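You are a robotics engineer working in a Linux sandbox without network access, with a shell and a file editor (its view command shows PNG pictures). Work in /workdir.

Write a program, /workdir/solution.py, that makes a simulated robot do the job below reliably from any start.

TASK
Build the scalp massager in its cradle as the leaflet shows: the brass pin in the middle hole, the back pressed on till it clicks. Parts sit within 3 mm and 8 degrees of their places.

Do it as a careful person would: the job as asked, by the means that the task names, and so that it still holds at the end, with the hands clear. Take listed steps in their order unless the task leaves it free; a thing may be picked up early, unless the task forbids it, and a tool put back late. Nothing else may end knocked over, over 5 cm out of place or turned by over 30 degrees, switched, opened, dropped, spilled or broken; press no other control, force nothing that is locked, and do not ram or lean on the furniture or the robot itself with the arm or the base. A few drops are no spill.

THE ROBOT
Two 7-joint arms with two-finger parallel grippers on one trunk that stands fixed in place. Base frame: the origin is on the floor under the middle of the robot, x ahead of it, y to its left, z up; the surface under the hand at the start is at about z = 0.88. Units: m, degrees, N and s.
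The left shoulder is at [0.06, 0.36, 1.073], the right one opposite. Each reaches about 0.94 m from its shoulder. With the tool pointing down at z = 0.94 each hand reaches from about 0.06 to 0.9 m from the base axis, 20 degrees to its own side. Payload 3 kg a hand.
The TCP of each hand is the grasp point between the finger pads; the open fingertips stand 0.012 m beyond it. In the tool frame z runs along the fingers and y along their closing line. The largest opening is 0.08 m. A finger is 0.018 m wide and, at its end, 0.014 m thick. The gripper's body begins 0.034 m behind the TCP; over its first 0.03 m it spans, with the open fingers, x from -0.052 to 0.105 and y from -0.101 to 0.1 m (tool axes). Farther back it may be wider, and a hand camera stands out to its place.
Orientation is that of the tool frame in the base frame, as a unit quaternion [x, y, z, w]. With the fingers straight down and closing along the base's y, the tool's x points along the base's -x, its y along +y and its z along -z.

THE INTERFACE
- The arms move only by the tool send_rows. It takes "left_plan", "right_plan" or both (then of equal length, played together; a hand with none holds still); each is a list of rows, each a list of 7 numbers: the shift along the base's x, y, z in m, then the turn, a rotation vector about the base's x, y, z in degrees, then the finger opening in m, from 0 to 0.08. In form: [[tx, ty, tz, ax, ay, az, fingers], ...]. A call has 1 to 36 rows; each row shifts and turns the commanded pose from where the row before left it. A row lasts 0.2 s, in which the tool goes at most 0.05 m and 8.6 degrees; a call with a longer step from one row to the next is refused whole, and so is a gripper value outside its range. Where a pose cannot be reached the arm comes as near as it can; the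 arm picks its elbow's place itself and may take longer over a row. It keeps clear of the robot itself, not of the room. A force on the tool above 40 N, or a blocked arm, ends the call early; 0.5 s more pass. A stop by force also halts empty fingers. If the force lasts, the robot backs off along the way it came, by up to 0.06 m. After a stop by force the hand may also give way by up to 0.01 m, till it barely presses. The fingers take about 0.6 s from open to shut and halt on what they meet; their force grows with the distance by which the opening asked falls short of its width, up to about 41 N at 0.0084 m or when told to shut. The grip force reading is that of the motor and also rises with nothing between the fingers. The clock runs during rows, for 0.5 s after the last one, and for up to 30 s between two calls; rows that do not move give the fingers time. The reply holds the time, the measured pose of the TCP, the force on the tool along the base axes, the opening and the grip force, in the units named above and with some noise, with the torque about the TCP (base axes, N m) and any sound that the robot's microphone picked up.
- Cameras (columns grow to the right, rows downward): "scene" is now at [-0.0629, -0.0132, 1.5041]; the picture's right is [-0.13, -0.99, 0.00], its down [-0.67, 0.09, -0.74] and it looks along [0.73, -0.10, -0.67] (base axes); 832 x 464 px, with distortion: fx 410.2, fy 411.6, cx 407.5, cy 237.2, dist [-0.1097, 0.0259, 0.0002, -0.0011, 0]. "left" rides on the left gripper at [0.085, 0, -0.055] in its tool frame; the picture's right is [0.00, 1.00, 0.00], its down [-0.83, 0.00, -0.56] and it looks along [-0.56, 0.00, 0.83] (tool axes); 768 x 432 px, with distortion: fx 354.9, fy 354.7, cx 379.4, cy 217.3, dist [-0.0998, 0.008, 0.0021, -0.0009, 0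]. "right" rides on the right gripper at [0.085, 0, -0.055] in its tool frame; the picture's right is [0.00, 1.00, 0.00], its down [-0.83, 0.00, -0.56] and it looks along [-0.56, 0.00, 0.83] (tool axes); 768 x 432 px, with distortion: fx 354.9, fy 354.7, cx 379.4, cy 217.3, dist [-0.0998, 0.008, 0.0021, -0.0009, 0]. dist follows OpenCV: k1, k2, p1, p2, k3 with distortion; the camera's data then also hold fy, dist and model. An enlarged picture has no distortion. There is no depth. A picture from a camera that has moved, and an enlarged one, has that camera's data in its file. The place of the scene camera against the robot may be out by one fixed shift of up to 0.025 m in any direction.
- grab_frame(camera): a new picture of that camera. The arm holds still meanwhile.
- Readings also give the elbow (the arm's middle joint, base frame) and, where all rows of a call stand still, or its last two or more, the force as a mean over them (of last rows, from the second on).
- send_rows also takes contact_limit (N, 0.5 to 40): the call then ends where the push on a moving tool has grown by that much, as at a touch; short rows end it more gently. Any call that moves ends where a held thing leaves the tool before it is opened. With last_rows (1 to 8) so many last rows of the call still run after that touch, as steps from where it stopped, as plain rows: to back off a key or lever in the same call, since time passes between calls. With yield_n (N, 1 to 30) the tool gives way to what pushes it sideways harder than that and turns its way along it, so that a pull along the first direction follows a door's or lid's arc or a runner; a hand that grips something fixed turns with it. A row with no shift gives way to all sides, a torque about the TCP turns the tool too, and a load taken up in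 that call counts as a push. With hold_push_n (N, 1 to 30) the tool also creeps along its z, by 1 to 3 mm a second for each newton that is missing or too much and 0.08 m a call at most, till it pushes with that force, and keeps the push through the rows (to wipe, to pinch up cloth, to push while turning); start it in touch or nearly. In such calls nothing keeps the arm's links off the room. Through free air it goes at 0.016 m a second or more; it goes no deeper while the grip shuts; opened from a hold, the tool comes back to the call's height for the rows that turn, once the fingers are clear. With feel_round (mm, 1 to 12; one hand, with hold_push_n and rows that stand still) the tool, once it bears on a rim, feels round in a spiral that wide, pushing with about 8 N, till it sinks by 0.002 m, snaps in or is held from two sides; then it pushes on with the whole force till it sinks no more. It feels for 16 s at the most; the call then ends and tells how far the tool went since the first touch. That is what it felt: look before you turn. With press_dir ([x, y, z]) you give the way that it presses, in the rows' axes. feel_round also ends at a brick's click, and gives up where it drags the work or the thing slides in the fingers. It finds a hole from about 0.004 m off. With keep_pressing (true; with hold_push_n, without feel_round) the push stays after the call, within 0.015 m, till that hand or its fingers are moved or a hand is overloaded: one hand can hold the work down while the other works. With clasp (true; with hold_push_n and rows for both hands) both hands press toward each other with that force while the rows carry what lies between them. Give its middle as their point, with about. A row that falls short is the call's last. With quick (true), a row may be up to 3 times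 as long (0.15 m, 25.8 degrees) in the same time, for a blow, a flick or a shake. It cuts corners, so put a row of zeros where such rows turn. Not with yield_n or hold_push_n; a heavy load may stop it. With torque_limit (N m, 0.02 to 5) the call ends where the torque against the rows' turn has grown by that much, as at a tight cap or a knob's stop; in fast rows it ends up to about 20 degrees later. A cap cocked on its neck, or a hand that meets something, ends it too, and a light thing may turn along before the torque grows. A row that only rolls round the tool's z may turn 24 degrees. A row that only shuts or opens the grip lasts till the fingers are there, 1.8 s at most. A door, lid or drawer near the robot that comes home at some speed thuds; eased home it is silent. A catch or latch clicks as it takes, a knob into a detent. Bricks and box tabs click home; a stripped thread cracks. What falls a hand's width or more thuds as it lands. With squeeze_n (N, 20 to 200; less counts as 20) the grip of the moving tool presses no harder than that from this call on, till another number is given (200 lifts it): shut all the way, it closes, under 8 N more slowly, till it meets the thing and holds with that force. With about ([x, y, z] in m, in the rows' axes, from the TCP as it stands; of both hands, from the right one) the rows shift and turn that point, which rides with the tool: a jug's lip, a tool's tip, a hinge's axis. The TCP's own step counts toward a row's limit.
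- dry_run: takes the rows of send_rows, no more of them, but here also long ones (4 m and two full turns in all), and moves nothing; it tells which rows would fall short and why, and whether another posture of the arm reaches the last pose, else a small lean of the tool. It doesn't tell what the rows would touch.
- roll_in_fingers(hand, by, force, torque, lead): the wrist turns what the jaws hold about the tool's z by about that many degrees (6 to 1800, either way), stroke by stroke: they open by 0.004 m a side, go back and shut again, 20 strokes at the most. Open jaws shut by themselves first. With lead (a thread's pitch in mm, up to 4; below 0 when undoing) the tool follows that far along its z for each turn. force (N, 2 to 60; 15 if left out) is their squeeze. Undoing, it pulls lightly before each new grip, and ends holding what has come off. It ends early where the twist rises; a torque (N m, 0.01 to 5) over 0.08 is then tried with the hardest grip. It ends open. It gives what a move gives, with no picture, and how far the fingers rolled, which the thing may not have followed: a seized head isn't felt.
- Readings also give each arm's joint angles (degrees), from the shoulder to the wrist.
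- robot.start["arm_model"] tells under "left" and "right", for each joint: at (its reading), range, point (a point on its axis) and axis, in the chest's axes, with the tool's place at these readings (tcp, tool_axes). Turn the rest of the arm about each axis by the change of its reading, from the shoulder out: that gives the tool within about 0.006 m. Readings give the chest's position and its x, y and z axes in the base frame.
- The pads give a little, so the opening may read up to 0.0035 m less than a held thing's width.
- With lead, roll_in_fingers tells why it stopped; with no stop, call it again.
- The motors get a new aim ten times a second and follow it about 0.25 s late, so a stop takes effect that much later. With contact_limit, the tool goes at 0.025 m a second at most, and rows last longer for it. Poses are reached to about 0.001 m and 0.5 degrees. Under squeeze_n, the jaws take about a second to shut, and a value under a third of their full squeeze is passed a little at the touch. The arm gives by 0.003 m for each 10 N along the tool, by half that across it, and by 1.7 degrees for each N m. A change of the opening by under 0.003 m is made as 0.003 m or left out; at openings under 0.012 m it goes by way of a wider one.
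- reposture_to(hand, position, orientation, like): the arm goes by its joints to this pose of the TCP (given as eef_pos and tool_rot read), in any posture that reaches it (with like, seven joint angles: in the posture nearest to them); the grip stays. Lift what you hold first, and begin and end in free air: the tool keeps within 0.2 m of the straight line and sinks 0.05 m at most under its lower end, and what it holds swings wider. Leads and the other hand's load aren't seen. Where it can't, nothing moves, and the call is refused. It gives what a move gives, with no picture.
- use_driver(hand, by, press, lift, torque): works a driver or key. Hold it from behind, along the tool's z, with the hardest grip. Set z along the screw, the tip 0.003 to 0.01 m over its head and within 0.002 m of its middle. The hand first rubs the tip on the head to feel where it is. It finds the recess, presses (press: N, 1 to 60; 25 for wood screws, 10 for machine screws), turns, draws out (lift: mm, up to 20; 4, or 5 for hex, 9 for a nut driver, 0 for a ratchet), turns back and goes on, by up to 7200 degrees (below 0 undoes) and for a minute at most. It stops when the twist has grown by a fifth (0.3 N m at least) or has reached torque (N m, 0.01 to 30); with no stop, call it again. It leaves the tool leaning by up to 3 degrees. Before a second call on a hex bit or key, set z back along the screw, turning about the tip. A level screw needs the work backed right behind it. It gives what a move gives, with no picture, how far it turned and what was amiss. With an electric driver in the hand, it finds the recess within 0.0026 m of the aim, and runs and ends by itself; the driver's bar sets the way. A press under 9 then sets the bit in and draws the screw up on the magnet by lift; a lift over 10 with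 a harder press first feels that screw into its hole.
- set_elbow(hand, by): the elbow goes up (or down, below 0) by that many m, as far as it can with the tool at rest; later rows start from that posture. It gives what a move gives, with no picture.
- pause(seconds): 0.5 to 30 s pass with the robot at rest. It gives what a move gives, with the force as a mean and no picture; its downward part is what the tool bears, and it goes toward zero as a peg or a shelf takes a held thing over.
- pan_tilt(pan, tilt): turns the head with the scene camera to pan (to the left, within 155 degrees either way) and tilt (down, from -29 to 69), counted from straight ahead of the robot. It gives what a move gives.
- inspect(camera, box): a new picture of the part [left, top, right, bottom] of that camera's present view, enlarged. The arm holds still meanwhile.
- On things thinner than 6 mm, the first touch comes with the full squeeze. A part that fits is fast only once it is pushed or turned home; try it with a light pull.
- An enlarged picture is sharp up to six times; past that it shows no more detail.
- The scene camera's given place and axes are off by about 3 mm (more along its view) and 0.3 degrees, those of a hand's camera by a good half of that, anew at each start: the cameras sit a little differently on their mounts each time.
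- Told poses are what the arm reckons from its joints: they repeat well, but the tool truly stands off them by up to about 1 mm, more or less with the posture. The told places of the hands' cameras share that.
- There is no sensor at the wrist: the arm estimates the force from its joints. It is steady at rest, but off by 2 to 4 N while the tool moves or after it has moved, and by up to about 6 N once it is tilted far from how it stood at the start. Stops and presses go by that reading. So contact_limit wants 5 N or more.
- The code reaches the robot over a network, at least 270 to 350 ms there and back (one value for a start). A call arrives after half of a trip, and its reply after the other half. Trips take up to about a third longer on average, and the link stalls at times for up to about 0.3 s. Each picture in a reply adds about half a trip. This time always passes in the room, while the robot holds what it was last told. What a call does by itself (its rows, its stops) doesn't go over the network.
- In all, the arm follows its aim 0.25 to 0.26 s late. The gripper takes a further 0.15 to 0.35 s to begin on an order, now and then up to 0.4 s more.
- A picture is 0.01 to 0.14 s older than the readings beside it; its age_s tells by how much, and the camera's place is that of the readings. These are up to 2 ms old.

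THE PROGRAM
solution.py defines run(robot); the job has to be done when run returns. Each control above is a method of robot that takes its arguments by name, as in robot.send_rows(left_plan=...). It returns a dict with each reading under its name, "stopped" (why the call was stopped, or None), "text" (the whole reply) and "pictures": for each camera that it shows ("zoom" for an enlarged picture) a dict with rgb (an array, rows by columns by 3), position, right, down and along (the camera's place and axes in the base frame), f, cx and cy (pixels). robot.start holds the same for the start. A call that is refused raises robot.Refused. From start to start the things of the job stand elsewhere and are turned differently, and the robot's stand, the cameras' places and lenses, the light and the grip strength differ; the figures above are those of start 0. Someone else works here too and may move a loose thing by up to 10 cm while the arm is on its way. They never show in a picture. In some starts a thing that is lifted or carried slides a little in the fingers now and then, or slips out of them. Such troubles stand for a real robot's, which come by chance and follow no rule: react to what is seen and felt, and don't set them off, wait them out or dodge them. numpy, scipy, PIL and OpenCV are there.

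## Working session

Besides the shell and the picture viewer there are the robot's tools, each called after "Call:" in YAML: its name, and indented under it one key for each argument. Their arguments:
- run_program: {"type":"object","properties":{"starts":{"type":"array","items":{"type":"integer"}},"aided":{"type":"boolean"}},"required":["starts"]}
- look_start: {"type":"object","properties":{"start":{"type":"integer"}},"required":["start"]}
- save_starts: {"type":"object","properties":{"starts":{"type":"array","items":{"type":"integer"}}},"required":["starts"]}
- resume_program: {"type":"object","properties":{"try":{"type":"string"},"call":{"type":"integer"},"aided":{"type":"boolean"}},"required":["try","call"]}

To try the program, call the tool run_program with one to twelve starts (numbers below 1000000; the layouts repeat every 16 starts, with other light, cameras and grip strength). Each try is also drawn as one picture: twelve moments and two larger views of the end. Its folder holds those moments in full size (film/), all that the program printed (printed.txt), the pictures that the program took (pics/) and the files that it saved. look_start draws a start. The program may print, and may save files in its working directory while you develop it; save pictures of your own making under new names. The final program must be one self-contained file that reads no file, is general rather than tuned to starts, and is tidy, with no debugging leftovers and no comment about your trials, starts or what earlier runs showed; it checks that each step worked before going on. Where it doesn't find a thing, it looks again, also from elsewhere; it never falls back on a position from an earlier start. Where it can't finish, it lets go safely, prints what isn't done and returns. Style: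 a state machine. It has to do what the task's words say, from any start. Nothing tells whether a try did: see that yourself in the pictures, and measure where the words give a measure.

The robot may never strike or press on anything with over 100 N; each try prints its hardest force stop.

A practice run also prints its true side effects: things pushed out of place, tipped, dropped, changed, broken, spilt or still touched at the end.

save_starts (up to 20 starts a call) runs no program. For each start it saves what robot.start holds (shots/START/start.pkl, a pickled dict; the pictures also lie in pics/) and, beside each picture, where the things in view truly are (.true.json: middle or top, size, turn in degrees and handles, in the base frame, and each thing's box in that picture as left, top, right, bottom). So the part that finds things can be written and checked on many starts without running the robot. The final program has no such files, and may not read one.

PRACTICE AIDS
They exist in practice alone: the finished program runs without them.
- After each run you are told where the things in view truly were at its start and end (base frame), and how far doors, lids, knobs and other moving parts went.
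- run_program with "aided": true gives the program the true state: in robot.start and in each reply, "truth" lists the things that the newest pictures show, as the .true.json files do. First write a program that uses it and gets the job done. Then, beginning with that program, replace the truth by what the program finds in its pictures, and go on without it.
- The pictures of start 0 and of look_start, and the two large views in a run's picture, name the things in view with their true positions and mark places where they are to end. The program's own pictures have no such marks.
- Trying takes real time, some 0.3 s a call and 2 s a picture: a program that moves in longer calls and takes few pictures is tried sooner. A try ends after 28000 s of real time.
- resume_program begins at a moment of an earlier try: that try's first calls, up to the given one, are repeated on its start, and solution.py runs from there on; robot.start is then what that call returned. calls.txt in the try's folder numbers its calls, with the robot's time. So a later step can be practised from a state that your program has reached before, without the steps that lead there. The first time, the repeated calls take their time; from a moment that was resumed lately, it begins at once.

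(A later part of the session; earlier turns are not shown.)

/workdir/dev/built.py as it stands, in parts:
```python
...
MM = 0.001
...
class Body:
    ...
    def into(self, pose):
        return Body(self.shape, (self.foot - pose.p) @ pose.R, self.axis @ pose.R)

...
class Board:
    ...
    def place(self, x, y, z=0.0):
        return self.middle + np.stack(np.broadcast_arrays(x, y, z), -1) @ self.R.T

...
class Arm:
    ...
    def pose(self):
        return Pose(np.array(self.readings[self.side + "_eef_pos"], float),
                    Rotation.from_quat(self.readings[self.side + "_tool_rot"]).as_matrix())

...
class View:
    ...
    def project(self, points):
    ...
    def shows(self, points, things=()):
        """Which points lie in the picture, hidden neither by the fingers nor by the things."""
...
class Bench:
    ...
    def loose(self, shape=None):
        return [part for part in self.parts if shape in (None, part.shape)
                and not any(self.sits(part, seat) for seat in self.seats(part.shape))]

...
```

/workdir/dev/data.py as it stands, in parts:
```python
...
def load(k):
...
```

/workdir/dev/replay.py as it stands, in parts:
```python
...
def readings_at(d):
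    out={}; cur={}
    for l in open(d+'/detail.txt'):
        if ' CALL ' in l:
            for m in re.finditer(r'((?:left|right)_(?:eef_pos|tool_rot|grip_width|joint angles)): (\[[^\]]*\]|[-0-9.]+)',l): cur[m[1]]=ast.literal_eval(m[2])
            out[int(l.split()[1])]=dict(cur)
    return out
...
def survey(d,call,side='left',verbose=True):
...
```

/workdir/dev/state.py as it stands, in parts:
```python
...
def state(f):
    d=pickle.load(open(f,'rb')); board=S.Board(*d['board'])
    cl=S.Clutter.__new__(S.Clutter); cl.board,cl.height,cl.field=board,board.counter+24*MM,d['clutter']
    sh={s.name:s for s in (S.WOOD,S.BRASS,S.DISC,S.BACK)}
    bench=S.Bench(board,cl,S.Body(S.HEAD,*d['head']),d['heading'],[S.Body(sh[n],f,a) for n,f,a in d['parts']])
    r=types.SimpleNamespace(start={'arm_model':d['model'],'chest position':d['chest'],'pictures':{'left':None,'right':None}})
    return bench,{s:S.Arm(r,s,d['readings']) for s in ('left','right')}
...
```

```bash
cd /workdir && cat dev/brief.sh dev/ed.py dev/state.py dev/replay.py dev/pic.py; for k in 4 5 6; do bash dev/brief.sh runs/015_start$k | cut -c1-170 | tail -45; done
```

```text
#!/bin/bash
# essential lines of run folders
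for d in "$@"; do echo "== $d"; grep -E "take |PRINT|!!|held again|laid|Trace|Error|NOTE" $d/log.txt | grep -v -E "take .*\[ *-?(30|90)\. 1(10|65)\. +(18|21|22)\.\] set_in|the force on the tool changed|!! +snap" | sed -E 's/\. +/ /g; s/\[ +/[/g; s/\.\]/]/g; s/wooden pin/wood/; s/; the commanded pose.*//' | cut -c1-${W:-130}; grep -o -E "the (left|right) [a-z ]+ (leant|hit|struck|touched|pressed|bumped)[^|]*" $d/detail.txt | sort | uniq -c; done
def edit(p,*pairs):
    p='/workdir/dev/src/'+p; s=open(p).read()
    for a,b in zip(pairs[::2],pairs[1::2]):
        assert s.count(a)==1,(p,s.count(a),a[:80])
        s=s.replace(a,b)
    open(p,'w').write(s)
def between(p,a,b,new):
    p='/workdir/dev/src/'+p; s=open(p).read()
    assert s.count(a)==1,(p,s.count(a),a); i=s.index(a); j=s.index(b,i+1) if b else len(s)
    open(p,'w').write(s[:i]+new+s[j:])
from data import *
import time
np.set_printoptions(precision=1,suppress=True,linewidth=170)
MM=0.001
def state(f):
    d=pickle.load(open(f,'rb')); board=S.Board(*d['board'])
    cl=S.Clutter.__new__(S.Clutter); cl.board,cl.height,cl.field=board,board.counter+24*MM,d['clutter']
    sh={s.name:s for s in (S.WOOD,S.BRASS,S.DISC,S.BACK)}
    bench=S.Bench(board,cl,S.Body(S.HEAD,*d['head']),d['heading'],[S.Body(sh[n],f,a) for n,f,a in d['parts']])
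    r=types.SimpleNamespace(start={'arm_model':d['model'],'chest position':d['chest'],'pictures':{'left':None,'right':None}})
    return bench,{s:S.Arm(r,s,d['readings']) for s in ('left','right')}
def desc(m): return 'None' if m is None else f'{S.attitude_angles(m.pose.R).round()} o{m.opening*1e3:.0f} c{m.clearance*1e3:.1f} J {np.degrees(m.joints).round()}'
from state import *
import re, ast, os
from pic import pics
from PIL import Image
def readings_at(d):
    out={}; cur={}
    for l in open(d+'/detail.txt'):
        if ' CALL ' in l:
            for m in re.finditer(r'((?:left|right)_(?:eef_pos|tool_rot|grip_width|joint angles)): (\[[^\]]*\]|[-0-9.]+)',l): cur[m[1]]=ast.literal_eval(m[2])
            out[int(l.split()[1])]=dict(cur)
    return out
def view(d,call,arm,P=None,RD=None):
    P=P or pics(d); RD=RD or readings_at(d); f=P[call]; pic=json.load(open(f[:-3]+'json')); pic['rgb']=np.array(Image.open(f).convert('RGB'))
    arm.readings=RD[call]; return S.View(pic,arm)
def survey(d,call,side='left',verbose=True):
    P=pics(d); RD=readings_at(d)
    first=max(int(l.split()[1]) for l in open(d+'/log.txt') if '> survey' in l and int(l.split()[1])<call)
    arm=FakeArm(side); vs=[view(d,c,arm,P,RD) for c in sorted(P) if first<c<=call]
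    board=S.Board(*pickle.load(open(sorted(glob.glob(d+'/state*.pkl'))[0],'rb'))['board'])
    job=S.Job.__new__(S.Job); job.arm=arm; job.board=board; job.bench=True; job.in_doubt=False; job.passed={S.BRASS,S.WOOD,S.DISC}
    job.take_views=lambda p: vs
    S.LOG=(lambda *a,**k: print('  ',*a) if not any(isinstance(x,str) and x in ('usual','board') for x in a) else None) if verbose else (lambda *a,**k: None)
    job.survey(); return job.bench,vs
if __name__=='__main__':
    for call in sys.argv[2:]:
        t=time.time(); b,vs=survey(sys.argv[1],int(call))
        print(call,'%.1fs'%(time.time()-t),len(b.parts),[(p.shape.name[:4],tuple((b.board.local(p.middle)/MM).round()),round(S.heading_of(p.axis)),round(90-S.angle_between(p.axis,S.UP))) for p in b.loose()].__repr__().replace('np.float64',''))
import sys,glob,re,os
def pics(d):
    calls=[int(l.split()[0]) for l in open(d+'/calls.txt') if re.search('grab_frame|inspect',l)]
    files=[f for f in sorted(glob.glob(d+'/pics/*.png'),key=lambda f:int(os.path.basename(f).split('_')[0])) if not os.path.basename(f).startswith('000_')]
    assert len(calls)==len(files),(len(calls),len(files))
    return dict(zip(calls,files))
if __name__=='__main__':
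    m=pics(sys.argv[1]); print(*[m[max(c for c in m if c<=int(a))] for a in sys.argv[2:]])
== runs/015_start4
32.5 15 take brass pin [-169 -122 -6] set_in [-175 -47 0] 25 4.8 [8 31 47 121 -97 54 -54]
259.6 102 PRINT Setback: a wood does not show in its place
305.4 123 take wood [139 159 5] set_in [-168 -32 0] 25 2.4 [2 40 11 94 -51 24 -116]
376.1 141 take wood [-112 225 -7] lay_down [-86 -0 0] 50 1.2 [3 12 7 133 -2 35 -74]
418.5 152 laid 0.0 [-101 0 15] [136 -0 -1]
453.4 166 take wood [-99 -2 6] set_in [-130 -51 0] 25 5.6 [21 32 28 108 -69 76 -44]
509.5 184 PRINT Setback: a wood does not show in its place
553.4 205 take pressure disc [120 75 9] set_in [-26 11 0] 24 4.4 [13 46 6 76 -4 47 -7]
610.8 222 take back [60 -140 26] set_in [-36 25 -0] 52 8.0 [26 47 10 76 -10 32 2]
678.7 255 PRINT The massager is built and its back has clicked home.
== runs/015_start5
34.8 16 take brass pin [-30 110 18] lay_down [-173 -0 0] 23 4.6 [10 39 20 85 -14 58 -140]
80.7 27 laid 0.0 [-99 -1 27] [-157 -48 -0]
113.7 40 take brass pin [-82 10 5] set_in [-173 -50 0] 25 5.6 [32 31 7 106 -89 36 -62]
169.1 58 PRINT Setback: a brass pin does not show in its place
400.1 146 take wood [30 165 22] lay_down [-108 -0 0] 23 4.6 [13 45 10 73 -8 63 -85]
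438.6 157 laid 0.0 [-99 -1 28] [-158 -48 0]
471.6 170 take wood [-91 4 6] set_in [-158 -51 -0] 25 5.6 [37 34 9 101 -77 52 -58]
526.8 188 PRINT Setback: a brass pin does not show in its place
571.1 208 take wood [-125 147 5] lay_down [-58 -0 0] 19 2.2 [21 26 6 109 -4 46 -29]
620.7 219 laid 0.0 [-99 -0 14] [-135 0 0]
653.0 232 take wood [-82 18 5] set_in [-135 -51 0] 25 5.6 [39 43 10 86 -63 71 -56]
732.3 260 take pressure disc [-43 -112 10] set_in [120 -15 0] 24 3.8 [19 59 33 62 -28 53 -191]
817.0 291 take back [60 -140 27] set_in [-156 -5 0] 52 8.0 [-3 44 21 78 -16 57 -184]
893.0 325 PRINT The massager is built and its back has clicked home.
== runs/015_start6
32.0 15 take brass pin [-37 81 5] lay_down [-110 -0 0] 44 0.8 [0 28 23 108 -15 47 -79]
77.3 23 held again 0.94 [0.7 0.7 1.8] [-0.7  0.3 -3.2]
93.4 29 laid 0.0 [-80 20 14] [157 -0 0]
129.8 44 take brass pin [-73 18 5] lay_down [166 -0 0] 48 3.2 [29 25 -0 110 0 45 -166]
148.5 46 PRINT Setback: the brass pin is not where it was seen
197.9 66 take brass pin [-73 18 6] lay_down [-116 -36 0] 23 2.7 [46 31 -8 102 -36 61 -56]
253.8 77 laid 0.0 [-100 -1 17] [-114 -37 0]
285.6 90 take brass pin [-87 21 5] lay_down [-123 -24 0] 27 4.7 [35 24 0 111 -32 50 -66]
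334.6 101 laid 0.0 [-100 20 18] [-133 -24 -0]
366.8 114 take brass pin [-90 34 5] set_in [-139 -33 0] 20 2.6 [27 20 8 119 -54 45 -64]
597.0 199 take wood [-1 112 5] lay_down [148 -0 0] 54 3.1 [2 30 18 103 -12 49 -187]
635.7 210 laid 0.0 [-120 20 15] [137 -0 -3]
671.0 224 take wood [-118 18 6] set_in [-132 -54 0] 25 5.5 [10 31 40 115 -77 79 -40]
731.1 243 take wood [-76 200 5] lay_down [-55 -0 0] 18 4.6 [6 14 5 127 -2 39 -42]
770.5 254 laid 0.0 [-100 -120 14] [-158 -0 0]
803.5 267 take wood [-109 -124 6] set_in [-157 -52 0] 25 5.6 [28 34 28 106 -83 64 -52]
884.1 295 take pressure disc [-85 -57 9] set_in [176 -0 -0] 24 6.0 [27 29 9 102 -6 49 -145]
935.2 312 take back [60 -140 26] set_in [155 -25 0] 52 8.0 [27 47 10 76 -18 33 -160]
1002.5 345 PRINT The massager is built and its back has clicked home.
```

```bash
cd /workdir && cut -c1-190 runs/015_start7/log.txt | grep -v -E "usual|^[0-9.]+ [0-9]+   (wooden|brass) pin|view shift| head " | head -230
```

```text
0 0 > find_board
9.3 5 > survey
34.4 16 back 2311 [0.7, 0.7]
34.4 16 pressure disc 12342 [0.85, 0.85]
34.4 16 wooden pin 202 [0.85, 0.42, 0.35, 0.31]
34.4 16 wooden pin 200 [0.45, 0.83, 0.43, 0.4]
34.4 16 wooden pin 186 [0.84, 0.5, 0.0, 0.03, 0.36, 0.84, 0.45, 0.45, 0.34, 0.28]
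34.4 16 wooden pin 253 [0.0, 0.38, 0.0, 0.44, 0.11, 0.07, 0.36, 0.41, 0.42, 0.39]
34.4 16 wooden pin 165 [0.0, 0.27, 0.0, 0.3, 0.19, 0.08, 0.3, 0.32]
34.4 16 wooden pin 49 [0.0, 0.21, 0.0, 0.34, 0.16, 0.26, 0.3, 0.32]
34.4 16 wooden pin 72 [0.0, 0.33, 0.0, 0.23, 0.16, 0.26, 0.33, 0.34]
34.4 16 wooden pin 26 [0.0, 0.23, 0.0, 0.39, 0.35, 0.33]
34.4 16 wooden pin 10 [0.0, 0.24, 0.0, 0.33, 0.33, 0.36]
34.4 16 wooden pin 6 [0.05, 0.06, 0.15, 0.29]
34.4 16 board [685.3  -6.  891.9] camera [-1.5  1.2 -0.6] 8
34.4 16 > choose
34.4 16 take brass pin [-30. 110.  18.] set_in [178.  -0.  -0.] 25 5.6 [   9.   27.   16.  104.  -10.   51. -152.]
34.4 16 > pick
58.6 18 hover 0.69 [-0.6  0.2  0. ] lag [0. 0. 0.]
66.4 20 down 0.0 lag [-0.   0.2  1.3] [-0.9  0.4  3.2]
68.0 21 width 0.0133
71.7 22 > set_in
76.0 24 held 0.82 [ 0.4  0.6 -0.6] [-0.3  0.5 -0.6]
78.5 25 set [180.   1.  -0.] 10.2 [  17.   38.   19.   75.  -12.   71. -144.] lag [0. 0. 0.]
84.6 27 in 0.0 lag [-0.   0.3 -0.6] [0.  0.3 2.3]
84.6 28    TRUE part-est [0.8 0.8 1. ] tilt 1 head-est [-0.3  1.1 -0.1] -90.0 est part-seat [-0.1  0.5 19.4]
84.6 28 > release
94.6 33 > choose
94.6 33 take wooden pin [-90. 110.  21.] set_in [-171.   -0.   -1.] 25 5.4 [  11.   18.   15.  117.   -8.   46. -140.]
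94.6 33 > pick
101.5 35 hover 0.56 [-0.6 -0.1  0. ] lag [0. 0. 0.]
109.2 37 down 0.0 lag [ 0.2 -0.4 -0.6] [0.3 1.6 1.8]
111.1 38 width 0.0133
114.7 39 > set_in
118.6 41 held 0.8 [ 0.1  0.6 -0.2] [ 0.   0.5 -0.2]
120.5 42 set [-170.    0.   -0.] 4.8 [  18.   40.   16.   70.  -11.   72. -136.] lag [0. 0. 0.]
126.7 44 in 0.0 lag [0.1 0.6 0.5] [-0.9  0.3  3.6]
126.7 45    TRUE part-est [0.4 0.9 1. ] tilt 1 head-est [-0.6  1.2 -0.1] -90.0 est part-seat [ 0.2  0.4 31.5]
126.7 45 > release
136.6 50 > choose
136.6 50 take wooden pin [ 30. 165.  22.] set_in [173.  -0.  -1.] 25 5.4 [   5.   33.   14.   94.  -10.   55. -164.]
136.6 50 > pick
143.6 52 hover 0.61 [-0.5  0.2  0. ] lag [0. 0. 0.]
151.3 54 down 0.0 lag [ 0.  -0.1 -0.6] [-1.   0.3  2.9]
152.9 55 width 0.0133
156.6 56 > set_in
160.5 58 held 0.83 [ 0.1  0.  -0.4] [-0.1  0.1 -0.4]
163.0 59 set [170.   0.   0.] 4.8 [  15.   34.   18.   79.  -10.   69. -156.] lag [0. 0. 0.]
169.1 61 in 0.0 lag [ 0.2 -0.1 -0.4] [-1.1  0.5  2.4]
169.1 62    TRUE part-est [ 0.   0.3 -0.1] tilt 1 head-est [-0.6  1.2 -0.1] -90.0 est part-seat [ 0.1 -0.  30.6]
169.1 62 > release
179.3 67 > choose
179.3 67 take wooden pin [ 17. 126.   5.] lay_down [-111.   -0.    0.] 32 3.2 [ 16.  35.   4.  93.  -3.  52. -90.]
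179.3 67 > pick
190.5 69 hover 0.8 [-0.1 -0.2  0. ] lag [0. 0. 0.]
198.2 71 down 0.0 lag [0.3 0.  0.5] [0.5 0.8 3.4]
200.1 72 width 0.0076
202.9 73    !! stopped in row 11 (left hand): the held thing left the tool; the commanded  None
202.9 73 PRINT Setback: the wooden pin did not come up
202.9 73 > recover
206.6 74 > survey
252.6 95 back 2316 [0.68, 0.68]
252.6 95 pressure disc 9412 [0.85, 0.85]
252.6 95 wooden pin 194 [0.85, 0.49, 0.0, 0.12, 0.85, 0.45, 0.37, 0.42, 0.38, 0.37]
252.6 95 wooden pin 187 [0.44, 0.82, 0.4, 0.39]
252.6 95 wooden pin 185 [0.83, 0.4, 0.0, 0.08, 0.34, 0.83, 0.36, 0.49, 0.3, 0.29]
252.6 95 wooden pin 230 [0.0, 0.29, 0.0, 0.39, 0.09, 0.03, 0.37, 0.36]
252.6 95 wooden pin 182 [0.0, 0.34, 0.0, 0.4, 0.01, 0.09, 0.35, 0.34, 0.38, 0.39]
252.6 95 wooden pin 99 [0.0, 0.21, 0.0, 0.25]
252.6 95 wooden pin 58 [0.0, 0.4, 0.0, 0.32, 0.36, 0.34, 0.31, 0.28]
252.6 95 wooden pin 34 [0.0, 0.21, 0.0, 0.3]
252.6 95 wooden pin 36 [0.24, 0.21]
252.6 95 wooden pin 11 [0.0, 0.0, 0.0, 0.0]
252.6 95 board [685.3  -5.9 892. ] camera [-1.4  1.  -0.6] 8
252.6 95 > choose
252.6 95 take wooden pin [ 14. 124.   5.] lay_down [80. -0.  0.] 28 4.4 [ 32.  35. -15.  94.  11.  52.  92.]
252.6 95 > pick
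291.2 97 hover 0.83 [0.3 0.5 0. ] lag [0. 0. 0.]
298.7 99 down 0.0 lag [0.2 0.1 0.5] [ 0.2 -0.5  3.1]
300.6 100 width 0.0061
302.7 101    !! stopped in row 8 (left hand): the held thing left the tool; the commanded p None
302.7 101 PRINT Setback: the wooden pin did not come up
302.7 101 > recover
306.4 102 > survey
352.3 123 back 2354 [0.68, 0.68]
352.3 123 pressure disc 9402 [0.84, 0.83]
352.3 123 wooden pin 192 [0.87, 0.48, 0.0, 0.12, 0.87, 0.43, 0.39, 0.41, 0.36, 0.37]
352.3 123 wooden pin 201 [0.83, 0.48, 0.0, 0.14, 0.46, 0.82, 0.37, 0.48, 0.42, 0.38]
352.3 123 wooden pin 197 [0.35, 0.81, 0.28, 0.32]
352.3 123 wooden pin 240 [0.0, 0.34, 0.0, 0.44, 0.16, 0.11, 0.31, 0.35, 0.37, 0.39]
352.3 123 wooden pin 124 [0.0, 0.26, 0.0, 0.28, 0.13, 0.03]
352.3 123 wooden pin 157 [0.0, 0.34, 0.0, 0.38, 0.03, 0.02, 0.36, 0.37, 0.35, 0.37]
352.3 123 wooden pin 43 [0.0, 0.26, 0.0, 0.25]
352.3 123 wooden pin 36 [0.0, 0.35, 0.0, 0.37, 0.33, 0.43, 0.34, 0.32]
352.3 123 wooden pin 36 [0.25, 0.23]
352.3 123 wooden pin 20 [0.0, 0.21, 0.0, 0.04]
352.3 123 board [685.5  -5.9 892.1] camera [-1.3  1.  -0.5] 8
352.3 123 > choose
352.3 123 take wooden pin [-61.  90.   5.] lay_down [-9. -0.  0.] 33 4.7 [ 26.  25.   1. 110.  -0.  46.  18.]
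352.3 123 > pick
388.4 125 hover 0.89 [0.4 0.1 0. ] lag [0. 0. 0.]
396.0 127 down 0.0 lag [-0.3 -0.2 -0.8] [-0.3  0.2  2.2]
398.0 128 width 0.0076
401.7 129 > lay_down
405.7 130    !! stopped in row 10 (left hand): the held thing left the tool; the commanded  None
405.7 130 PRINT Setback: the left arm was stopped on its way (stopped in row 10 (left hand): the held thing left the tool; the commanded pose is now the measured one)
405.7 130 > recover
405.7 130 > survey
450.7 152 back 2334 [0.68, 0.68]
450.7 152 pressure disc 9437 [0.83, 0.83]
450.7 152 wooden pin 196 [0.86, 0.47, 0.0, 0.14, 0.87, 0.45, 0.38, 0.43, 0.38, 0.37]
450.7 152 wooden pin 203 [0.83, 0.48, 0.0, 0.14, 0.44, 0.83, 0.38, 0.48, 0.4, 0.38]
450.7 152 wooden pin 206 [0.81, 0.46, 0.0, 0.14, 0.34, 0.81, 0.38, 0.39, 0.34, 0.34]
450.7 152 wooden pin 248 [0.0, 0.35, 0.0, 0.41, 0.13, 0.26, 0.34, 0.34, 0.37, 0.4]
450.7 152 wooden pin 166 [0.0, 0.25, 0.0, 0.3, 0.14, 0.12, 0.31, 0.33]
450.7 152 wooden pin 40 [0.0, 0.39, 0.0, 0.35, 0.36, 0.36, 0.33, 0.31]
450.7 152 wooden pin 44 [0.0, 0.17, 0.0, 0.31, 0.33, 0.3]
450.7 152 wooden pin 21 [0.0, 0.24, 0.0, 0.17]
450.7 152 wooden pin 32 [0.29, 0.25]
450.7 152 wooden pin 15 [0.0, 0.29, 0.0, 0.02]
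450.7 152 board [685.4  -5.9 892. ] camera [-1.3  1.  -0.5] 8
450.7 152 > choose
450.7 152 take wooden pin [-49.  44.   6.] lay_down [25. 12.  0.] 23 4.2 [ 35.  25.  -3. 111. -15.  38.  68.]
450.7 152 > pick
487.9 154 hover 0.82 [0.7 0.1 0. ] lag [0. 0. 0.]
495.6 156 down 0.0 lag [-0.5  0.1 -0.5] [-0.2  0.2  2.9]
498.0 157 width 0.0129
501.6 158 > lay_down
507.0 160 held 0.9 [ 0.   0.4 -0.6] [ 0.2 -0.4  0.2]
515.2 163 laid 0.0 [-120.  -79.   18.] [21. 11. -0.]
520.4 165 > survey
544.0 176 back 2323 [0.7, 0.7]
544.0 176 pressure disc 12263 [0.84, 0.84]
544.0 176 wooden pin 197 [0.85, 0.42, 0.35, 0.33]
544.0 176 wooden pin 189 [0.0, 0.51, 0.0, 0.01, 0.41, 0.81, 0.48, 0.52, 0.38, 0.38]
544.0 176 wooden pin 200 [0.46, 0.87, 0.43, 0.39]
544.0 176 wooden pin 236 [0.0, 0.32, 0.0, 0.48, 0.21, 0.2, 0.3, 0.31, 0.43, 0.43]
544.0 176 wooden pin 109 [0.0, 0.3, 0.0, 0.33, 0.19, 0.06, 0.28, 0.3]
544.0 176 wooden pin 156 [0.0, 0.37, 0.0, 0.32, 0.19, 0.06, 0.35, 0.38, 0.38, 0.31]
544.0 176 wooden pin 37 [0.0, 0.33, 0.0, 0.37, 0.32, 0.37, 0.38, 0.35]
544.0 176 wooden pin 24 [0.0, 0.25, 0.0, 0.28]
544.0 176 board [685.4  -5.9 892. ] camera [-1.5  1.3 -0.6] 8
544.0 176 > choose
544.0 176 take wooden pin [-94. -70.   6.] set_in [-157.  -52.    0.] 25 5.6 [ 29.  35.  24. 104. -82.  62. -54.]
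544.0 176 > pick
564.9 178 hover 0.8 [ 0.  0. -0.] lag [0. 0. 0.]
572.6 180 down 0.0 lag [ 0.3 -0.4 -1. ] [0.4 0.5 2.2]
574.4 181 width 0.0129
578.1 182 > set_in
584.2 184 held 0.75 [ 0.9  1.  -0.7] [-0.4  0.6  0.2]
586.7 185 set [-90.  33.  -0.] 5.1 [ -8.  36.  43.  93.   9.  44. -71.] lag [0. 0. 0.]
592.8 187 in 0.0 lag [-0.2  0.  -0.2] [-1.9 -0.1  3.3]
592.8 188    TRUE part-est [-0.6  0.1 -0. ] tilt 1 head-est [-0.5  1.  -0.1] -90.0 est part-seat [-0.2  0.  28.3]
592.8 188 > release
606.0 194 > choose
606.0 194 take wooden pin [-72. 152.   5.] lay_down [ 82. -12.   0.] 33 2.5 [ 38.  20. -18. 119.  27.  42.  83.]
606.0 194 > pick
620.0 196 hover 0.85 [0.  0.7 0. ] lag [0. 0. 0.]
627.5 198 down 0.0 lag [-0.3  0.8 -0.6] [-0.6 -0.5  4.2]
629.4 199 width 0.0152
633.0 200 > lay_down
639.5 202 held 0.23 [-0.  -0.2 -0.3] [-0.1 -0.5  0. ]
639.5 202 held again 0.74 [11.6 -0.3 25.9] [ 2.  -0.2 -4.7]
646.8 204 held 0.49 [-0.2  0.  -0.3] [ 0.6 -0.   0.7]
646.8 204 held again 0.79 [ 5.9  0.  -3.2] [ 5.6  0.2 -3.5]
654.7 207 held 0.76 [0.  0.1 0. ] [-0.1  0.4 -0.1]
662.3 210 laid 0.0 [-80. -80.  16.] [23. 32.  0.]
667.4 212 > survey
691.4 223 back 2338 [0.69, 0.69]
691.4 223 pressure disc 12222 [0.85, 0.85]
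691.4 223 wooden pin 204 [0.86, 0.42, 0.34, 0.34]
691.4 223 wooden pin 222 [0.78, 0.43, 0.0, 0.14, 0.78, 0.44, 0.38, 0.5, 0.39, 0.44]
691.4 223 wooden pin 248 [0.0, 0.39, 0.0, 0.42, 0.21, 0.27, 0.36, 0.38, 0.37, 0.41]
691.4 223 wooden pin 160 [0.0, 0.35, 0.0, 0.37, 0.11, 0.04, 0.33, 0.34, 0.39, 0.42]
691.4 223 wooden pin 100 [0.0, 0.15, 0.0, 0.25, 0.03, 0.05]
691.4 223 wooden pin 42 [0.0, 0.29, 0.0, 0.3, 0.33, 0.3]
691.4 223 wooden pin 21 [0.0, 0.28, 0.0, 0.22]
691.4 223 wooden pin 10 [0.0, 0.06, 0.0, 0.0]
691.4 223 wooden pin 7 [0.1, 0.08]
691.4 223 board [685.3  -5.9 892. ] camera [-1.4  1.3 -0.7] 8
691.4 223 > choose
691.4 223 take wooden pin [-31. -51.   6.] lay_down [-126.   -8.    0.] 54 2.6 [ 36.  42.   0.  81. -10.  57. -84.]
691.4 223 > pick
715.6 225 hover -1.0 [0. 0. 0.] lag [0. 0. 0.]
723.1 227 down 0.0 lag [-0.1  0.3  0. ] [-0.8  0.7  2.3]
724.8 228 width 0.0429
728.4 229 > lay_down
735.2 231 held 0.55 [-0.7  0.4 -0.8] [0.7 0.4 1.3]
735.2 231 held again 0.81 [-1.   2.  -1.5] [ 3.8  2.3 -0.1]
741.5 232    !! stopped in row 14 (left hand): the held thing left the tool; the commanded  thud
741.5 232 PRINT Setback: the left arm was stopped on its way (stopped in row 14 (left hand): the held thing left the tool; the commanded pose is now the measured one)
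741.5 232 > recover
741.5 232 > lay_down
749.2 233 PRINT Setback: the wooden pin is no longer in the fingers
749.2 233 > recover
752.8 234 > survey
803.1 256 back 2330 [0.67, 0.68]
803.1 256 pressure disc 9414 [0.83, 0.83]
803.1 256 wooden pin 197 [0.87, 0.48, 0.0, 0.14, 0.87, 0.39, 0.4, 0.42, 0.32, 0.35]
803.1 256 wooden pin 213 [0.45, 0.82, 0.39, 0.46]
803.1 256 wooden pin 239 [0.0, 0.34, 0.0, 0.44, 0.19, 0.27, 0.31, 0.35, 0.37, 0.39]
803.1 256 wooden pin 104 [0.0, 0.25, 0.0, 0.25, 0.11, 0.03]
803.1 256 wooden pin 121 [0.0, 0.34, 0.0, 0.31, 0.11, 0.03, 0.34, 0.37, 0.25, 0.28]
803.1 256 wooden pin 35 [0.0, 0.23, 0.0, 0.27]
803.1 256 wooden pin 33 [0.25, 0.23]
803.1 256 wooden pin 10 [0.15, 0.25]
803.1 256 wooden pin 5 [0.01, 0.01]
803.1 256 board [685.4  -5.9 892. ] camera [-1.3  0.9 -0.4] 8
803.1 256 > choose
803.1 256 take wooden pin [-100.  -84.    6.] lay_down [-15.  -0.   0.] 31 4.2 [47. 38. -8. 88.  6. 54. 22.]
803.1 256 > pick
838.9 258 hover 0.94 [-0.3  0.2  0. ] lag [0. 0. 0.]
846.7 260 down 0.0 lag [ 0.2  0.3 -0.8] [-1.8  1.1  1.9]
848.5 261 width 0.0133
852.2 262 > lay_down
860.6 264 held 0.64 [ 0.2  0.7 -0.4] [0.  0.7 1. ]
860.6 264 held again 0.85 [1.6 0.7 1.4] [1.4 0.7 2.3]
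869.3 267 laid 0.0 [-82. -60.  16.] [-135.   -1.    0.]
874.7 269 > survey
901.6 280 back 2306 [0.7, 0.7]
901.6 280 pressure disc 12206 [0.84, 0.84]
901.6 280 wooden pin 205 [0.85, 0.41, 0.34, 0.31]
901.6 280 wooden pin 208 [0.37, 0.68, 0.0, 0.03, 0.5, 0.87, 0.37, 0.35, 0.62, 0.52, 0.43, 0.45]
901.6 280 wooden pin 246 [0.0, 0.37, 0.0, 0.45, 0.24, 0.05, 0.34, 0.4, 0.37, 0.41]
901.6 280 wooden pin 136 [0.0, 0.28, 0.0, 0.32, 0.09, 0.03, 0.32, 0.27]
901.6 280 wooden pin 154 [0.0, 0.4, 0.0, 0.31, 0.09, 0.03, 0.38, 0.4, 0.34, 0.3]
901.6 280 wooden pin 42 [0.0, 0.41, 0.0, 0.4, 0.35, 0.37, 0.38, 0.36]
901.6 280 wooden pin 26 [0.0, 0.24, 0.0, 0.29]
901.6 280 wooden pin 17 [0.0, 0.24, 0.0, 0.26]
901.6 280 wooden pin 11 [0.0, 0.22, 0.0, 0.21]
```

```bash
cd /workdir/dev && cat data.py mont.py && python3 - <<'E'
from replay import *
d='/workdir/runs/015_start7'
b,vs=survey(d,16,verbose=False)
p=b.board.place(0.157,0.149,0.01)
ims=[]
for v in vs:
    c=v.project(p[None])[0]; print(c, v.shows(p[None]))
    x,y=int(c[0]),int(c[1])
    pad=np.pad(v.rgb,((200,200),(200,200),(0,0)))
    if -100<x<860 and -100<y<530:
        ims.append(cv2.resize(pad[y+200-50:y+200+50,x+200-60:x+200+60],None,fx=3,fy=3,interpolation=cv2.INTER_CUBIC))
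Image.fromarray(np.hstack(ims)).save('a.png')
E
cat /workdir/shots/7/pics/*scene*.true.json | python3 -c "
import json,sys
for t in json.load(sys.stdin): print(t)" | cut -c1-220 | grep -i -E "pin|leaf"
```

```text
import sys, pickle, glob, types, importlib, json
import numpy as np, cv2
def build():
    src=''.join(open(f).read() for f in sorted(glob.glob('/workdir/dev/src/*.py')))
    open('/workdir/dev/built.py','w').write(src)
    sys.path.insert(0,'/workdir/dev'); return importlib.import_module('built')
S=build()
class FakeArm:
    def __init__(s,side,start=None): s.side=side; s.camera_error=np.zeros((2,3)); s.board_colour=np.zeros(3,np.float32); s.readings={}
    pose=S.Arm.pose; width=S.Arm.width
def load(k):
    f=sorted(glob.glob(f'/workdir/runs/01[01]_start{k}/views.pkl'))[-1]
    start,out,truth=pickle.load(open(f,'rb'))
    arms={s:FakeArm(s) for s in ('left','right')}; V={'left':[],'right':[],'scene':[]}
    for pic,side,rd in out:
        if side=='scene': V['scene'].append(S.View(pic)); continue
        if pic.get('dist') is None: continue
        arms[side].readings=rd; V[side].append(S.View(pic,arms[side]))
    return start,V,truth,arms
SH={'wooden pin':'WOOD','brass pin':'BRASS','pressure disc':'DISC','massager back':'BACK','massager head':'HEAD'}
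def bodies(truth):
    out=[]
    for t in truth:
        if t['name'] in SH:
            sh=getattr(S,SH[t['name']]); ax=S.direction(t['yaw']-90,90-t['tilt'])
            out.append(S.Body(sh,np.array(t['centre'])-ax*sh.length/2,ax))
    return out
def draw(view,things,occl=(),scale=2,col=(0,255,255),im=None):
    if im is None: im=cv2.resize(np.ascontiguousarray(view.rgb[:,:,::-1]),None,fx=scale,fy=scale,interpolation=cv2.INTER_CUBIC)
    for b in things:
        p,t=b.edges(view.eye)
        if not len(p): continue
        p=p[view.shows(p,list(occl))]
        if not len(p): continue
        for u in view.project(p): cv2.circle(im,tuple(np.round(((u+0.5)*scale-0.5)*8).astype(int)),6,col,-1,cv2.LINE_AA,3)
    return im
import sys, cv2, numpy as np
out=sys.argv[1]; cols=int(sys.argv[2]); sc=float(sys.argv[3]); fs=sys.argv[4:]
ims=[cv2.imread(f) for f in fs]
H=max(i.shape[0] for i in ims); W=max(i.shape[1] for i in ims)
tiles=[]
for f,i in zip(fs,ims):
    t=np.zeros((H,W,3),np.uint8); t[:i.shape[0],:i.shape[1]]=i
    t=cv2.resize(t,None,fx=sc,fy=sc,interpolation=cv2.INTER_AREA)
    cv2.putText(t,f.split('/')[-1][:-4],(4,14),0,0.5,(0,255,255),1); tiles.append(t)
while len(tiles)%cols: tiles.append(tiles[0]*0)
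cv2.imwrite(out,np.vstack([np.hstack(tiles[k:k+cols]) for k in range(0,len(tiles),cols)]))
[482.5 339.5] [ True]
[576.7 178. ] [ True]
[287.3 104.5] [ True]
[49.3 70.9] [ True]
[290.7 -94.4] [False]
```

View /workdir/dev/a.png

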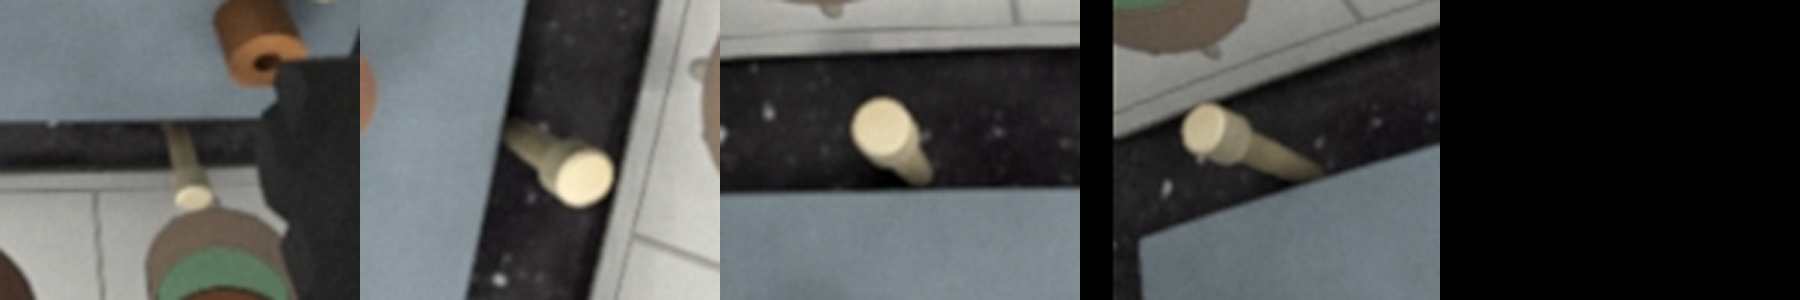

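```bash
cd /workdir && grep -E "^[0-9.]+ (7[0-3]|99|100|101|12[7-9]|130) " runs/015_start7/detail.txt | cut -c1-520; sed -n 68,74p runs/015_start7/calls.txt | cut -c1-200; cd dev && python3 - <<'E'
from replay import *
d='/workdir/runs/015_start7'
for f,call in (('067',71),('095',99),('123',127),('194',198),('152',156),('256',260)):
    b,arms=state(f'{d}/state{f}.pkl'); RD=readings_at(d); a=arms['left']; a.readings=RD[call]
    p=min(b.loose(),key=lambda p:np.linalg.norm(p.middle-a.pose.p)); h=p.into(a.pose)
    print(call,'foot',h.foot/MM,'top',h.top/MM,'axis',np.round(h.axis*100),'open',a.width, 'then',RD[call+1]['left_grip_width'])
E
```

```text
193.6 70   CALL send_rows 8 {'contact_limit': 7.0} t: 193.6 | left_eef_pos: [0.7119, 0.1323, 0.9305] | left_tool_rot: [0.822, 0.57, 0.003, -0.001] | left_ft_force: [-0.2, 1.3, 2.3] | left_wrist_torque: [-0.03, -0.07, 0.08] | left_grip_width: 0.0319 | left_finger_force: 0.1 | left_joint angles: [16.8, 33.1, 3.1, 92.3, -2.5, 54.5, -89.7] | left_elbow: [0.29, 0.286, 1.2931] | left joints allow a turn about the tool's z of: [140.0, -230.0]
198.2 71   CALL send_rows 19 {'contact_limit': 6.0} t: 198.2 | left_eef_pos: [0.7123, 0.1327, 0.9065] | left_tool_rot: [0.824, 0.566, -0.003, 0.0] | left_ft_force: [0.5, 0.8, 3.4] | left_wrist_torque: [-0.01, 0.0, 0.0] | left_grip_width: 0.0319 | left_finger_force: 0.1 | left_joint angles: [16.2, 35.2, 3.5, 92.6, -2.2, 52.5, -90.6] | left_elbow: [0.2979, 0.2849, 1.284] | left joints allow a turn about the tool's z of: [140.0, -230.0]
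198.2 71 down 0.0 lag [0.3 0.  0.5] [0.5 0.8 3.4]
200.1 72   CALL send_rows 1 {'squeeze_n': 30} t: 200.1 | left_eef_pos: [0.7094, 0.1345, 0.9061] | left_tool_rot: [0.826, 0.564, -0.006, -0.004] | left_ft_force: [-8.4, 3.7, 3.1] | left_mean force: [-2.53, 2.37, 3.29] | left_wrist_torque: [0.2, 0.01, -0.28] | left_grip_width: 0.0076 | left_finger_force: 29.5 | left_joint angles: [16.2, 35.1, 3.5, 92.8, -2.2, 53.1, -90.9] | left_elbow: [0.2979, 0.2858, 1.284] | left joints allow a turn about the tool's z of: [140.0, -230.0]
200.1 72 width 0.0076
202.9 73   CALL send_rows 14 {'contact_limit': 15.0} t: 202.9 | left_eef_pos: [0.7116, 0.1326, 0.9423] | left_tool_rot: [0.824, 0.567, -0.001, -0.001] | left_ft_force: [-0.6, 0.1, 0.6] | left_wrist_torque: [-0.04, -0.12, -0.18] | left_grip_width: 0.0 | left_finger_force: 2.6 | left_joint angles: [16.2, 32.4, 3.7, 91.6, -2.4, 56.3, -90.3] | left_elbow: [0.288, 0.288, 1.2959] | left joints allow a turn about the tool's z of: [130.0, -230.0] | stopped in row 11 (left hand): the held thing left the tool; the commanded 
202.9 73    !! stopped in row 11 (left hand): the held thing left the tool; the commanded  None
202.9 73 PRINT Setback: the wooden pin did not come up
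202.9 73 > recover
298.7 99   CALL send_rows 19 {'contact_limit': 6.0} t: 298.7 | left_eef_pos: [0.7096, 0.137, 0.906] | left_tool_rot: [-0.643, 0.766, 0.002, 0.001] | left_ft_force: [0.2, -0.5, 3.1] | left_wrist_torque: [0.15, -0.11, -0.04] | left_grip_width: 0.0277 | left_finger_force: 0.1 | left_joint angles: [31.3, 35.5, -14.6, 93.6, 10.4, 52.4, 92.9] | left_elbow: [0.2831, 0.2489, 1.284] | left joints allow a turn about the tool's z of: [330.0, -40.0]
298.7 99 down 0.0 lag [0.2 0.1 0.5] [ 0.2 -0.5  3.1]
300.6 100   CALL send_rows 1 {'squeeze_n': 30} t: 300.6 | left_eef_pos: [0.7085, 0.1373, 0.9049] | left_tool_rot: [-0.64, 0.768, 0.004, -0.001] | left_ft_force: [-4.0, 0.8, 2.3] | left_mean force: [-1.59, 0.41, 3.13] | left_wrist_torque: [0.07, -0.16, -0.16] | left_grip_width: 0.0061 | left_finger_force: 38.4 | left_joint angles: [31.2, 35.4, -14.5, 93.8, 10.3, 52.5, 92.5] | left_elbow: [0.2831, 0.2489, 1.284] | left joints allow a turn about the tool's z of: [330.0, -40.0]
300.6 100 width 0.0061
302.7 101   CALL send_rows 14 {'contact_limit': 15.0} t: 302.7 | left_eef_pos: [0.7096, 0.137, 0.9289] | left_tool_rot: [-0.643, 0.766, 0.001, 0.003] | left_ft_force: [-0.9, 0.1, -0.5] | left_wrist_torque: [-0.15, -0.22, -0.12] | left_grip_width: 0.0 | left_finger_force: 32.4 | left_joint angles: [31.6, 33.5, -15.0, 93.3, 9.7, 54.4, 93.4] | left_elbow: [0.276, 0.2521, 1.2919] | left joints allow a turn about the tool's z of: [330.0, -40.0] | stopped in row 8 (left hand): the held thing left the tool; the commanded 
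302.7 101    !! stopped in row 8 (left hand): the held thing left the tool; the commanded p None
302.7 101 PRINT Setback: the wooden pin did not come up
302.7 101 > recover
396.0 127   CALL send_rows 19 {'contact_limit': 6.0} t: 396.0 | left_eef_pos: [0.6219, 0.0804, 0.9079] | left_tool_rot: [0.074, 0.997, 0.001, 0.001] | left_ft_force: [-0.3, 0.2, 2.2] | left_wrist_torque: [0.02, -0.2, 0.18] | left_grip_width: 0.0331 | left_finger_force: 0.0 | left_joint angles: [25.7, 24.8, 0.9, 109.7, -0.6, 45.4, 18.4] | left_elbow: [0.2471, 0.269, 1.3251] | left joints allow a turn about the tool's z of: [260.0, -130.0]
396.0 127 down 0.0 lag [-0.3 -0.2 -0.8] [-0.3  0.2  2.2]
398.0 128   CALL send_rows 1 {'squeeze_n': 30} t: 398.0 | left_eef_pos: [0.6219, 0.0804, 0.9081] | left_tool_rot: [0.074, 0.997, 0.0, 0.002] | left_ft_force: [-0.3, 0.2, 2.2] | left_mean force: [-0.28, 0.17, 2.15] | left_wrist_torque: [0.02, -0.2, 0.18] | left_grip_width: 0.0076 | left_finger_force: 29.7 | left_joint angles: [25.7, 24.8, 0.9, 109.7, -0.6, 45.4, 18.4] | left_elbow: [0.246, 0.2693, 1.325] | left joints allow a turn about the tool's z of: [260.0, -130.0]
398.0 128 width 0.0076
401.7 129   CALL send_rows 14 {'contact_limit': 15.0} t: 401.7 | left_eef_pos: [0.6219, 0.0804, 0.9536] | left_tool_rot: [0.074, 0.997, 0.0, 0.002] | left_ft_force: [0.2, 1.6, 0.1] | left_wrist_torque: [-0.11, -0.13, -0.1] | left_grip_width: 0.0076 | left_finger_force: 30.0 | left_joint angles: [25.5, 20.8, 1.0, 108.4, -0.6, 50.7, 18.4] | left_elbow: [0.2299, 0.2769, 1.339] | left joints allow a turn about the tool's z of: [260.0, -110.0]
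401.7 129 > lay_down
405.7 130   CALL send_rows 22 {} t: 405.7 | left_eef_pos: [0.6156, 0.0263, 1.0007] | left_tool_rot: [-0.098, 0.995, 0.001, 0.01] | left_ft_force: [-1.2, 0.9, 1.4] | left_wrist_torque: [0.05, -0.17, -0.03] | left_grip_width: 0.0004 | left_finger_force: 0.1 | left_joint angles: [31.0, 20.5, 0.2, 101.5, -1.0, 57.2, 42.9] | left_elbow: [0.221, 0.263, 1.34] | left joints allow a turn about the tool's z of: [280.0, -80.0] | stopped in row 10 (left hand): the held thing left the tool; the commanded pose is now the measure
405.7 130    !! stopped in row 10 (left hand): the held thing left the tool; the commanded  None
405.7 130 PRINT Setback: the left arm was stopped on its way (stopped in row 10 (left hand): the held thing left the tool; the commanded pose is now the measured one)
405.7 130 > recover
405.7 130 > survey
68 190.5 s send_rows
69 190.9 s grab_frame
70 193.6 s send_rows
71 198.2 s send_rows
72 200.1 s send_rows
73 202.9 s send_rows
74 206.6 s send_rows
71 foot [ 4.9  4.8 12.3] top [-34.8 -13.4   6.6] axis [-90. -41. -13.] open 0.0319 then 0.0076
99 foot [ 0.4 -2.5 11.7] top [39.9 15.9  5.5] axis [ 90.  42. -14.] open 0.0277 then 0.0061
127 foot [-21.9  13.1  13.4] top [17.7 -5.2  7.7] axis [ 90. -42. -13.] open 0.0331 then 0.0076
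198 foot [-41.8 -17.5   2.7] top [-1.8  0.7  5.4] axis [91. 41.  6.] open 0.0327 then 0.0152
156 foot [-44.4   0.1  23.4] top [-3.  -0.1  8.7] axis [ 94.  -1. -34.] open 0.0239 then 0.0129
260 foot [32.3 14.7  9.7] top [-7.3 -3.7  3.9] axis [-90. -42. -13.] open 0.0319 then 0.0133
```

```bash
cd /workdir && ls runs/015_start7 | grep -v state; cat runs/015_start7/printed.txt | cut -c1-200 | tail -20; tail -60 runs/015_start7/log.txt | grep -E "take|PRINT|!!|> " | cut -c1-160; grep -E "take|PRINT|!!" runs/015_start9/log.txt | cut -c1-160 | head -60
```

```text
calls.txt
detail.txt
film
film.png
log.txt
pics
printed.txt
solution.py
Setback: the wooden pin did not come up
Setback: the wooden pin did not come up
Setback: the left arm was stopped on its way (stopped in row 10 (left hand): the held thing left the tool; the commanded pose is now the measured one)
Setback: the left arm was stopped on its way (stopped in row 14 (left hand): the held thing left the tool; the commanded pose is now the measured one)
Setback: the wooden pin is no longer in the fingers
Setback: a wooden pin does not show in its place
No wooden pin is in sight; looking again.
No wooden pin is in sight; looking again.
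The wooden pin lies where neither hand can take it.
Not done: wooden pin, pressure disc, back.
1089.8 338 PRINT Setback: a wooden pin does not show in its place
1089.8 338 > recover
1089.8 338 > survey
1128.8 356 > choose
1128.8 356 PRINT No wooden pin is in sight; looking again.
1128.8 356 > survey
1192.6 375 > choose
1192.6 375 PRINT No wooden pin is in sight; looking again.
1222.2 378 > survey
1268.6 400 > choose
1268.6 400 PRINT The wooden pin lies where neither hand can take it.
1268.6 400 > give_up
1268.6 400 PRINT Not done: wooden pin, pressure disc, back.
30.0 16 take brass pin [-30. 110.  18.] set_in [-175.   -0.   -0.] 25 5.6 [   3.   27.   22.  104.  -13.   51. -143.]
82.9 33 take wooden pin [ 30. 165.  21.] set_in [170.   0.  -1.] 25 5.4 [  -2.   34.   23.   93.  -16.   56. -163.]
125.3 50 take wooden pin [-30. 165.  21.] set_in [139.  -0.  -1.] 25 5.4 [ -10.   26.   31.  109.  -18.   50. -191.]
170.2 68 take wooden pin [24. 70.  5.] lay_down [ 93. -12.   0.] 23 4.6 [ 51.  42. -36.  91.  43.  55.  90.]
271.3 98 take wooden pin [-89.   4.   6.] set_in [-157.  -52.    0.] 25 5.6 [ 21.  27.  25. 116. -86.  56. -50.]
299.9 107 PRINT Setback: the fingers did not close on the wooden pin
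340.4 131 PRINT No brass pin is in sight; looking again.
410.8 153 take wooden pin [-89.   4.   5.] set_in [-157.  -40.   -0.] 25 5.5 [ 12.  28.  32. 115. -76.  50. -62.]
465.7 168    !!  thud
467.8 169 PRINT Setback: the hand could not get above the head
472.4 171 PRINT Setback: the hand could not get to the places to look from
498.9 182    !! stopped in row 11 (left hand): the arm was blocked (forearm on something ou None
498.9 182 PRINT Setback: the left arm was stopped on its way (stopped in row 11 (left hand): the arm was blocked (forearm on something outside); the commanded p
547.8 200 take wooden pin [-82.   6.   6.] set_in [22. 39.  0.] 25 5.6 [-87. -39. 124. 120. -12.  21.  81.]
618.4 224 take wooden pin [-81.   7.   5.] set_in [-156.  -54.   -0.] 25 4.0 [-104.  -31.  144.  116.  -65.   36.  -55.]
653.5 239    !!  thud
664.7 244 PRINT Setback: a wooden pin does not show in its place
683.4 252 PRINT Setback: the hand could not get to the places to look from
725.9 274 take wooden pin [-79.  75.   5.] lay_down [ 3. 12.  0.] 33 4.4 [ 21.  22.   6. 117. -16.  32.  42.]
833.8 301 take wooden pin [-112. -107.    6.] set_in [-136.  -52.    0.] 25 5.6 [ 38.  47.  26.  82. -69.  85. -50.]
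886.4 321 PRINT Setback: a wooden pin does not show in its place
938.2 352 take wooden pin [-99. -94.   4.] lay_down [-131.   -0.    0.] 23 4.6 [  94.   87.  -92.   85.   87.   93. -123.]
966.7 360 PRINT Setback: the fingers did not close on the wooden pin
1002.4 379 PRINT The wooden pin lies where neither hand can take it.
1002.4 379 PRINT Not done: wooden pin, pressure disc, back.
```

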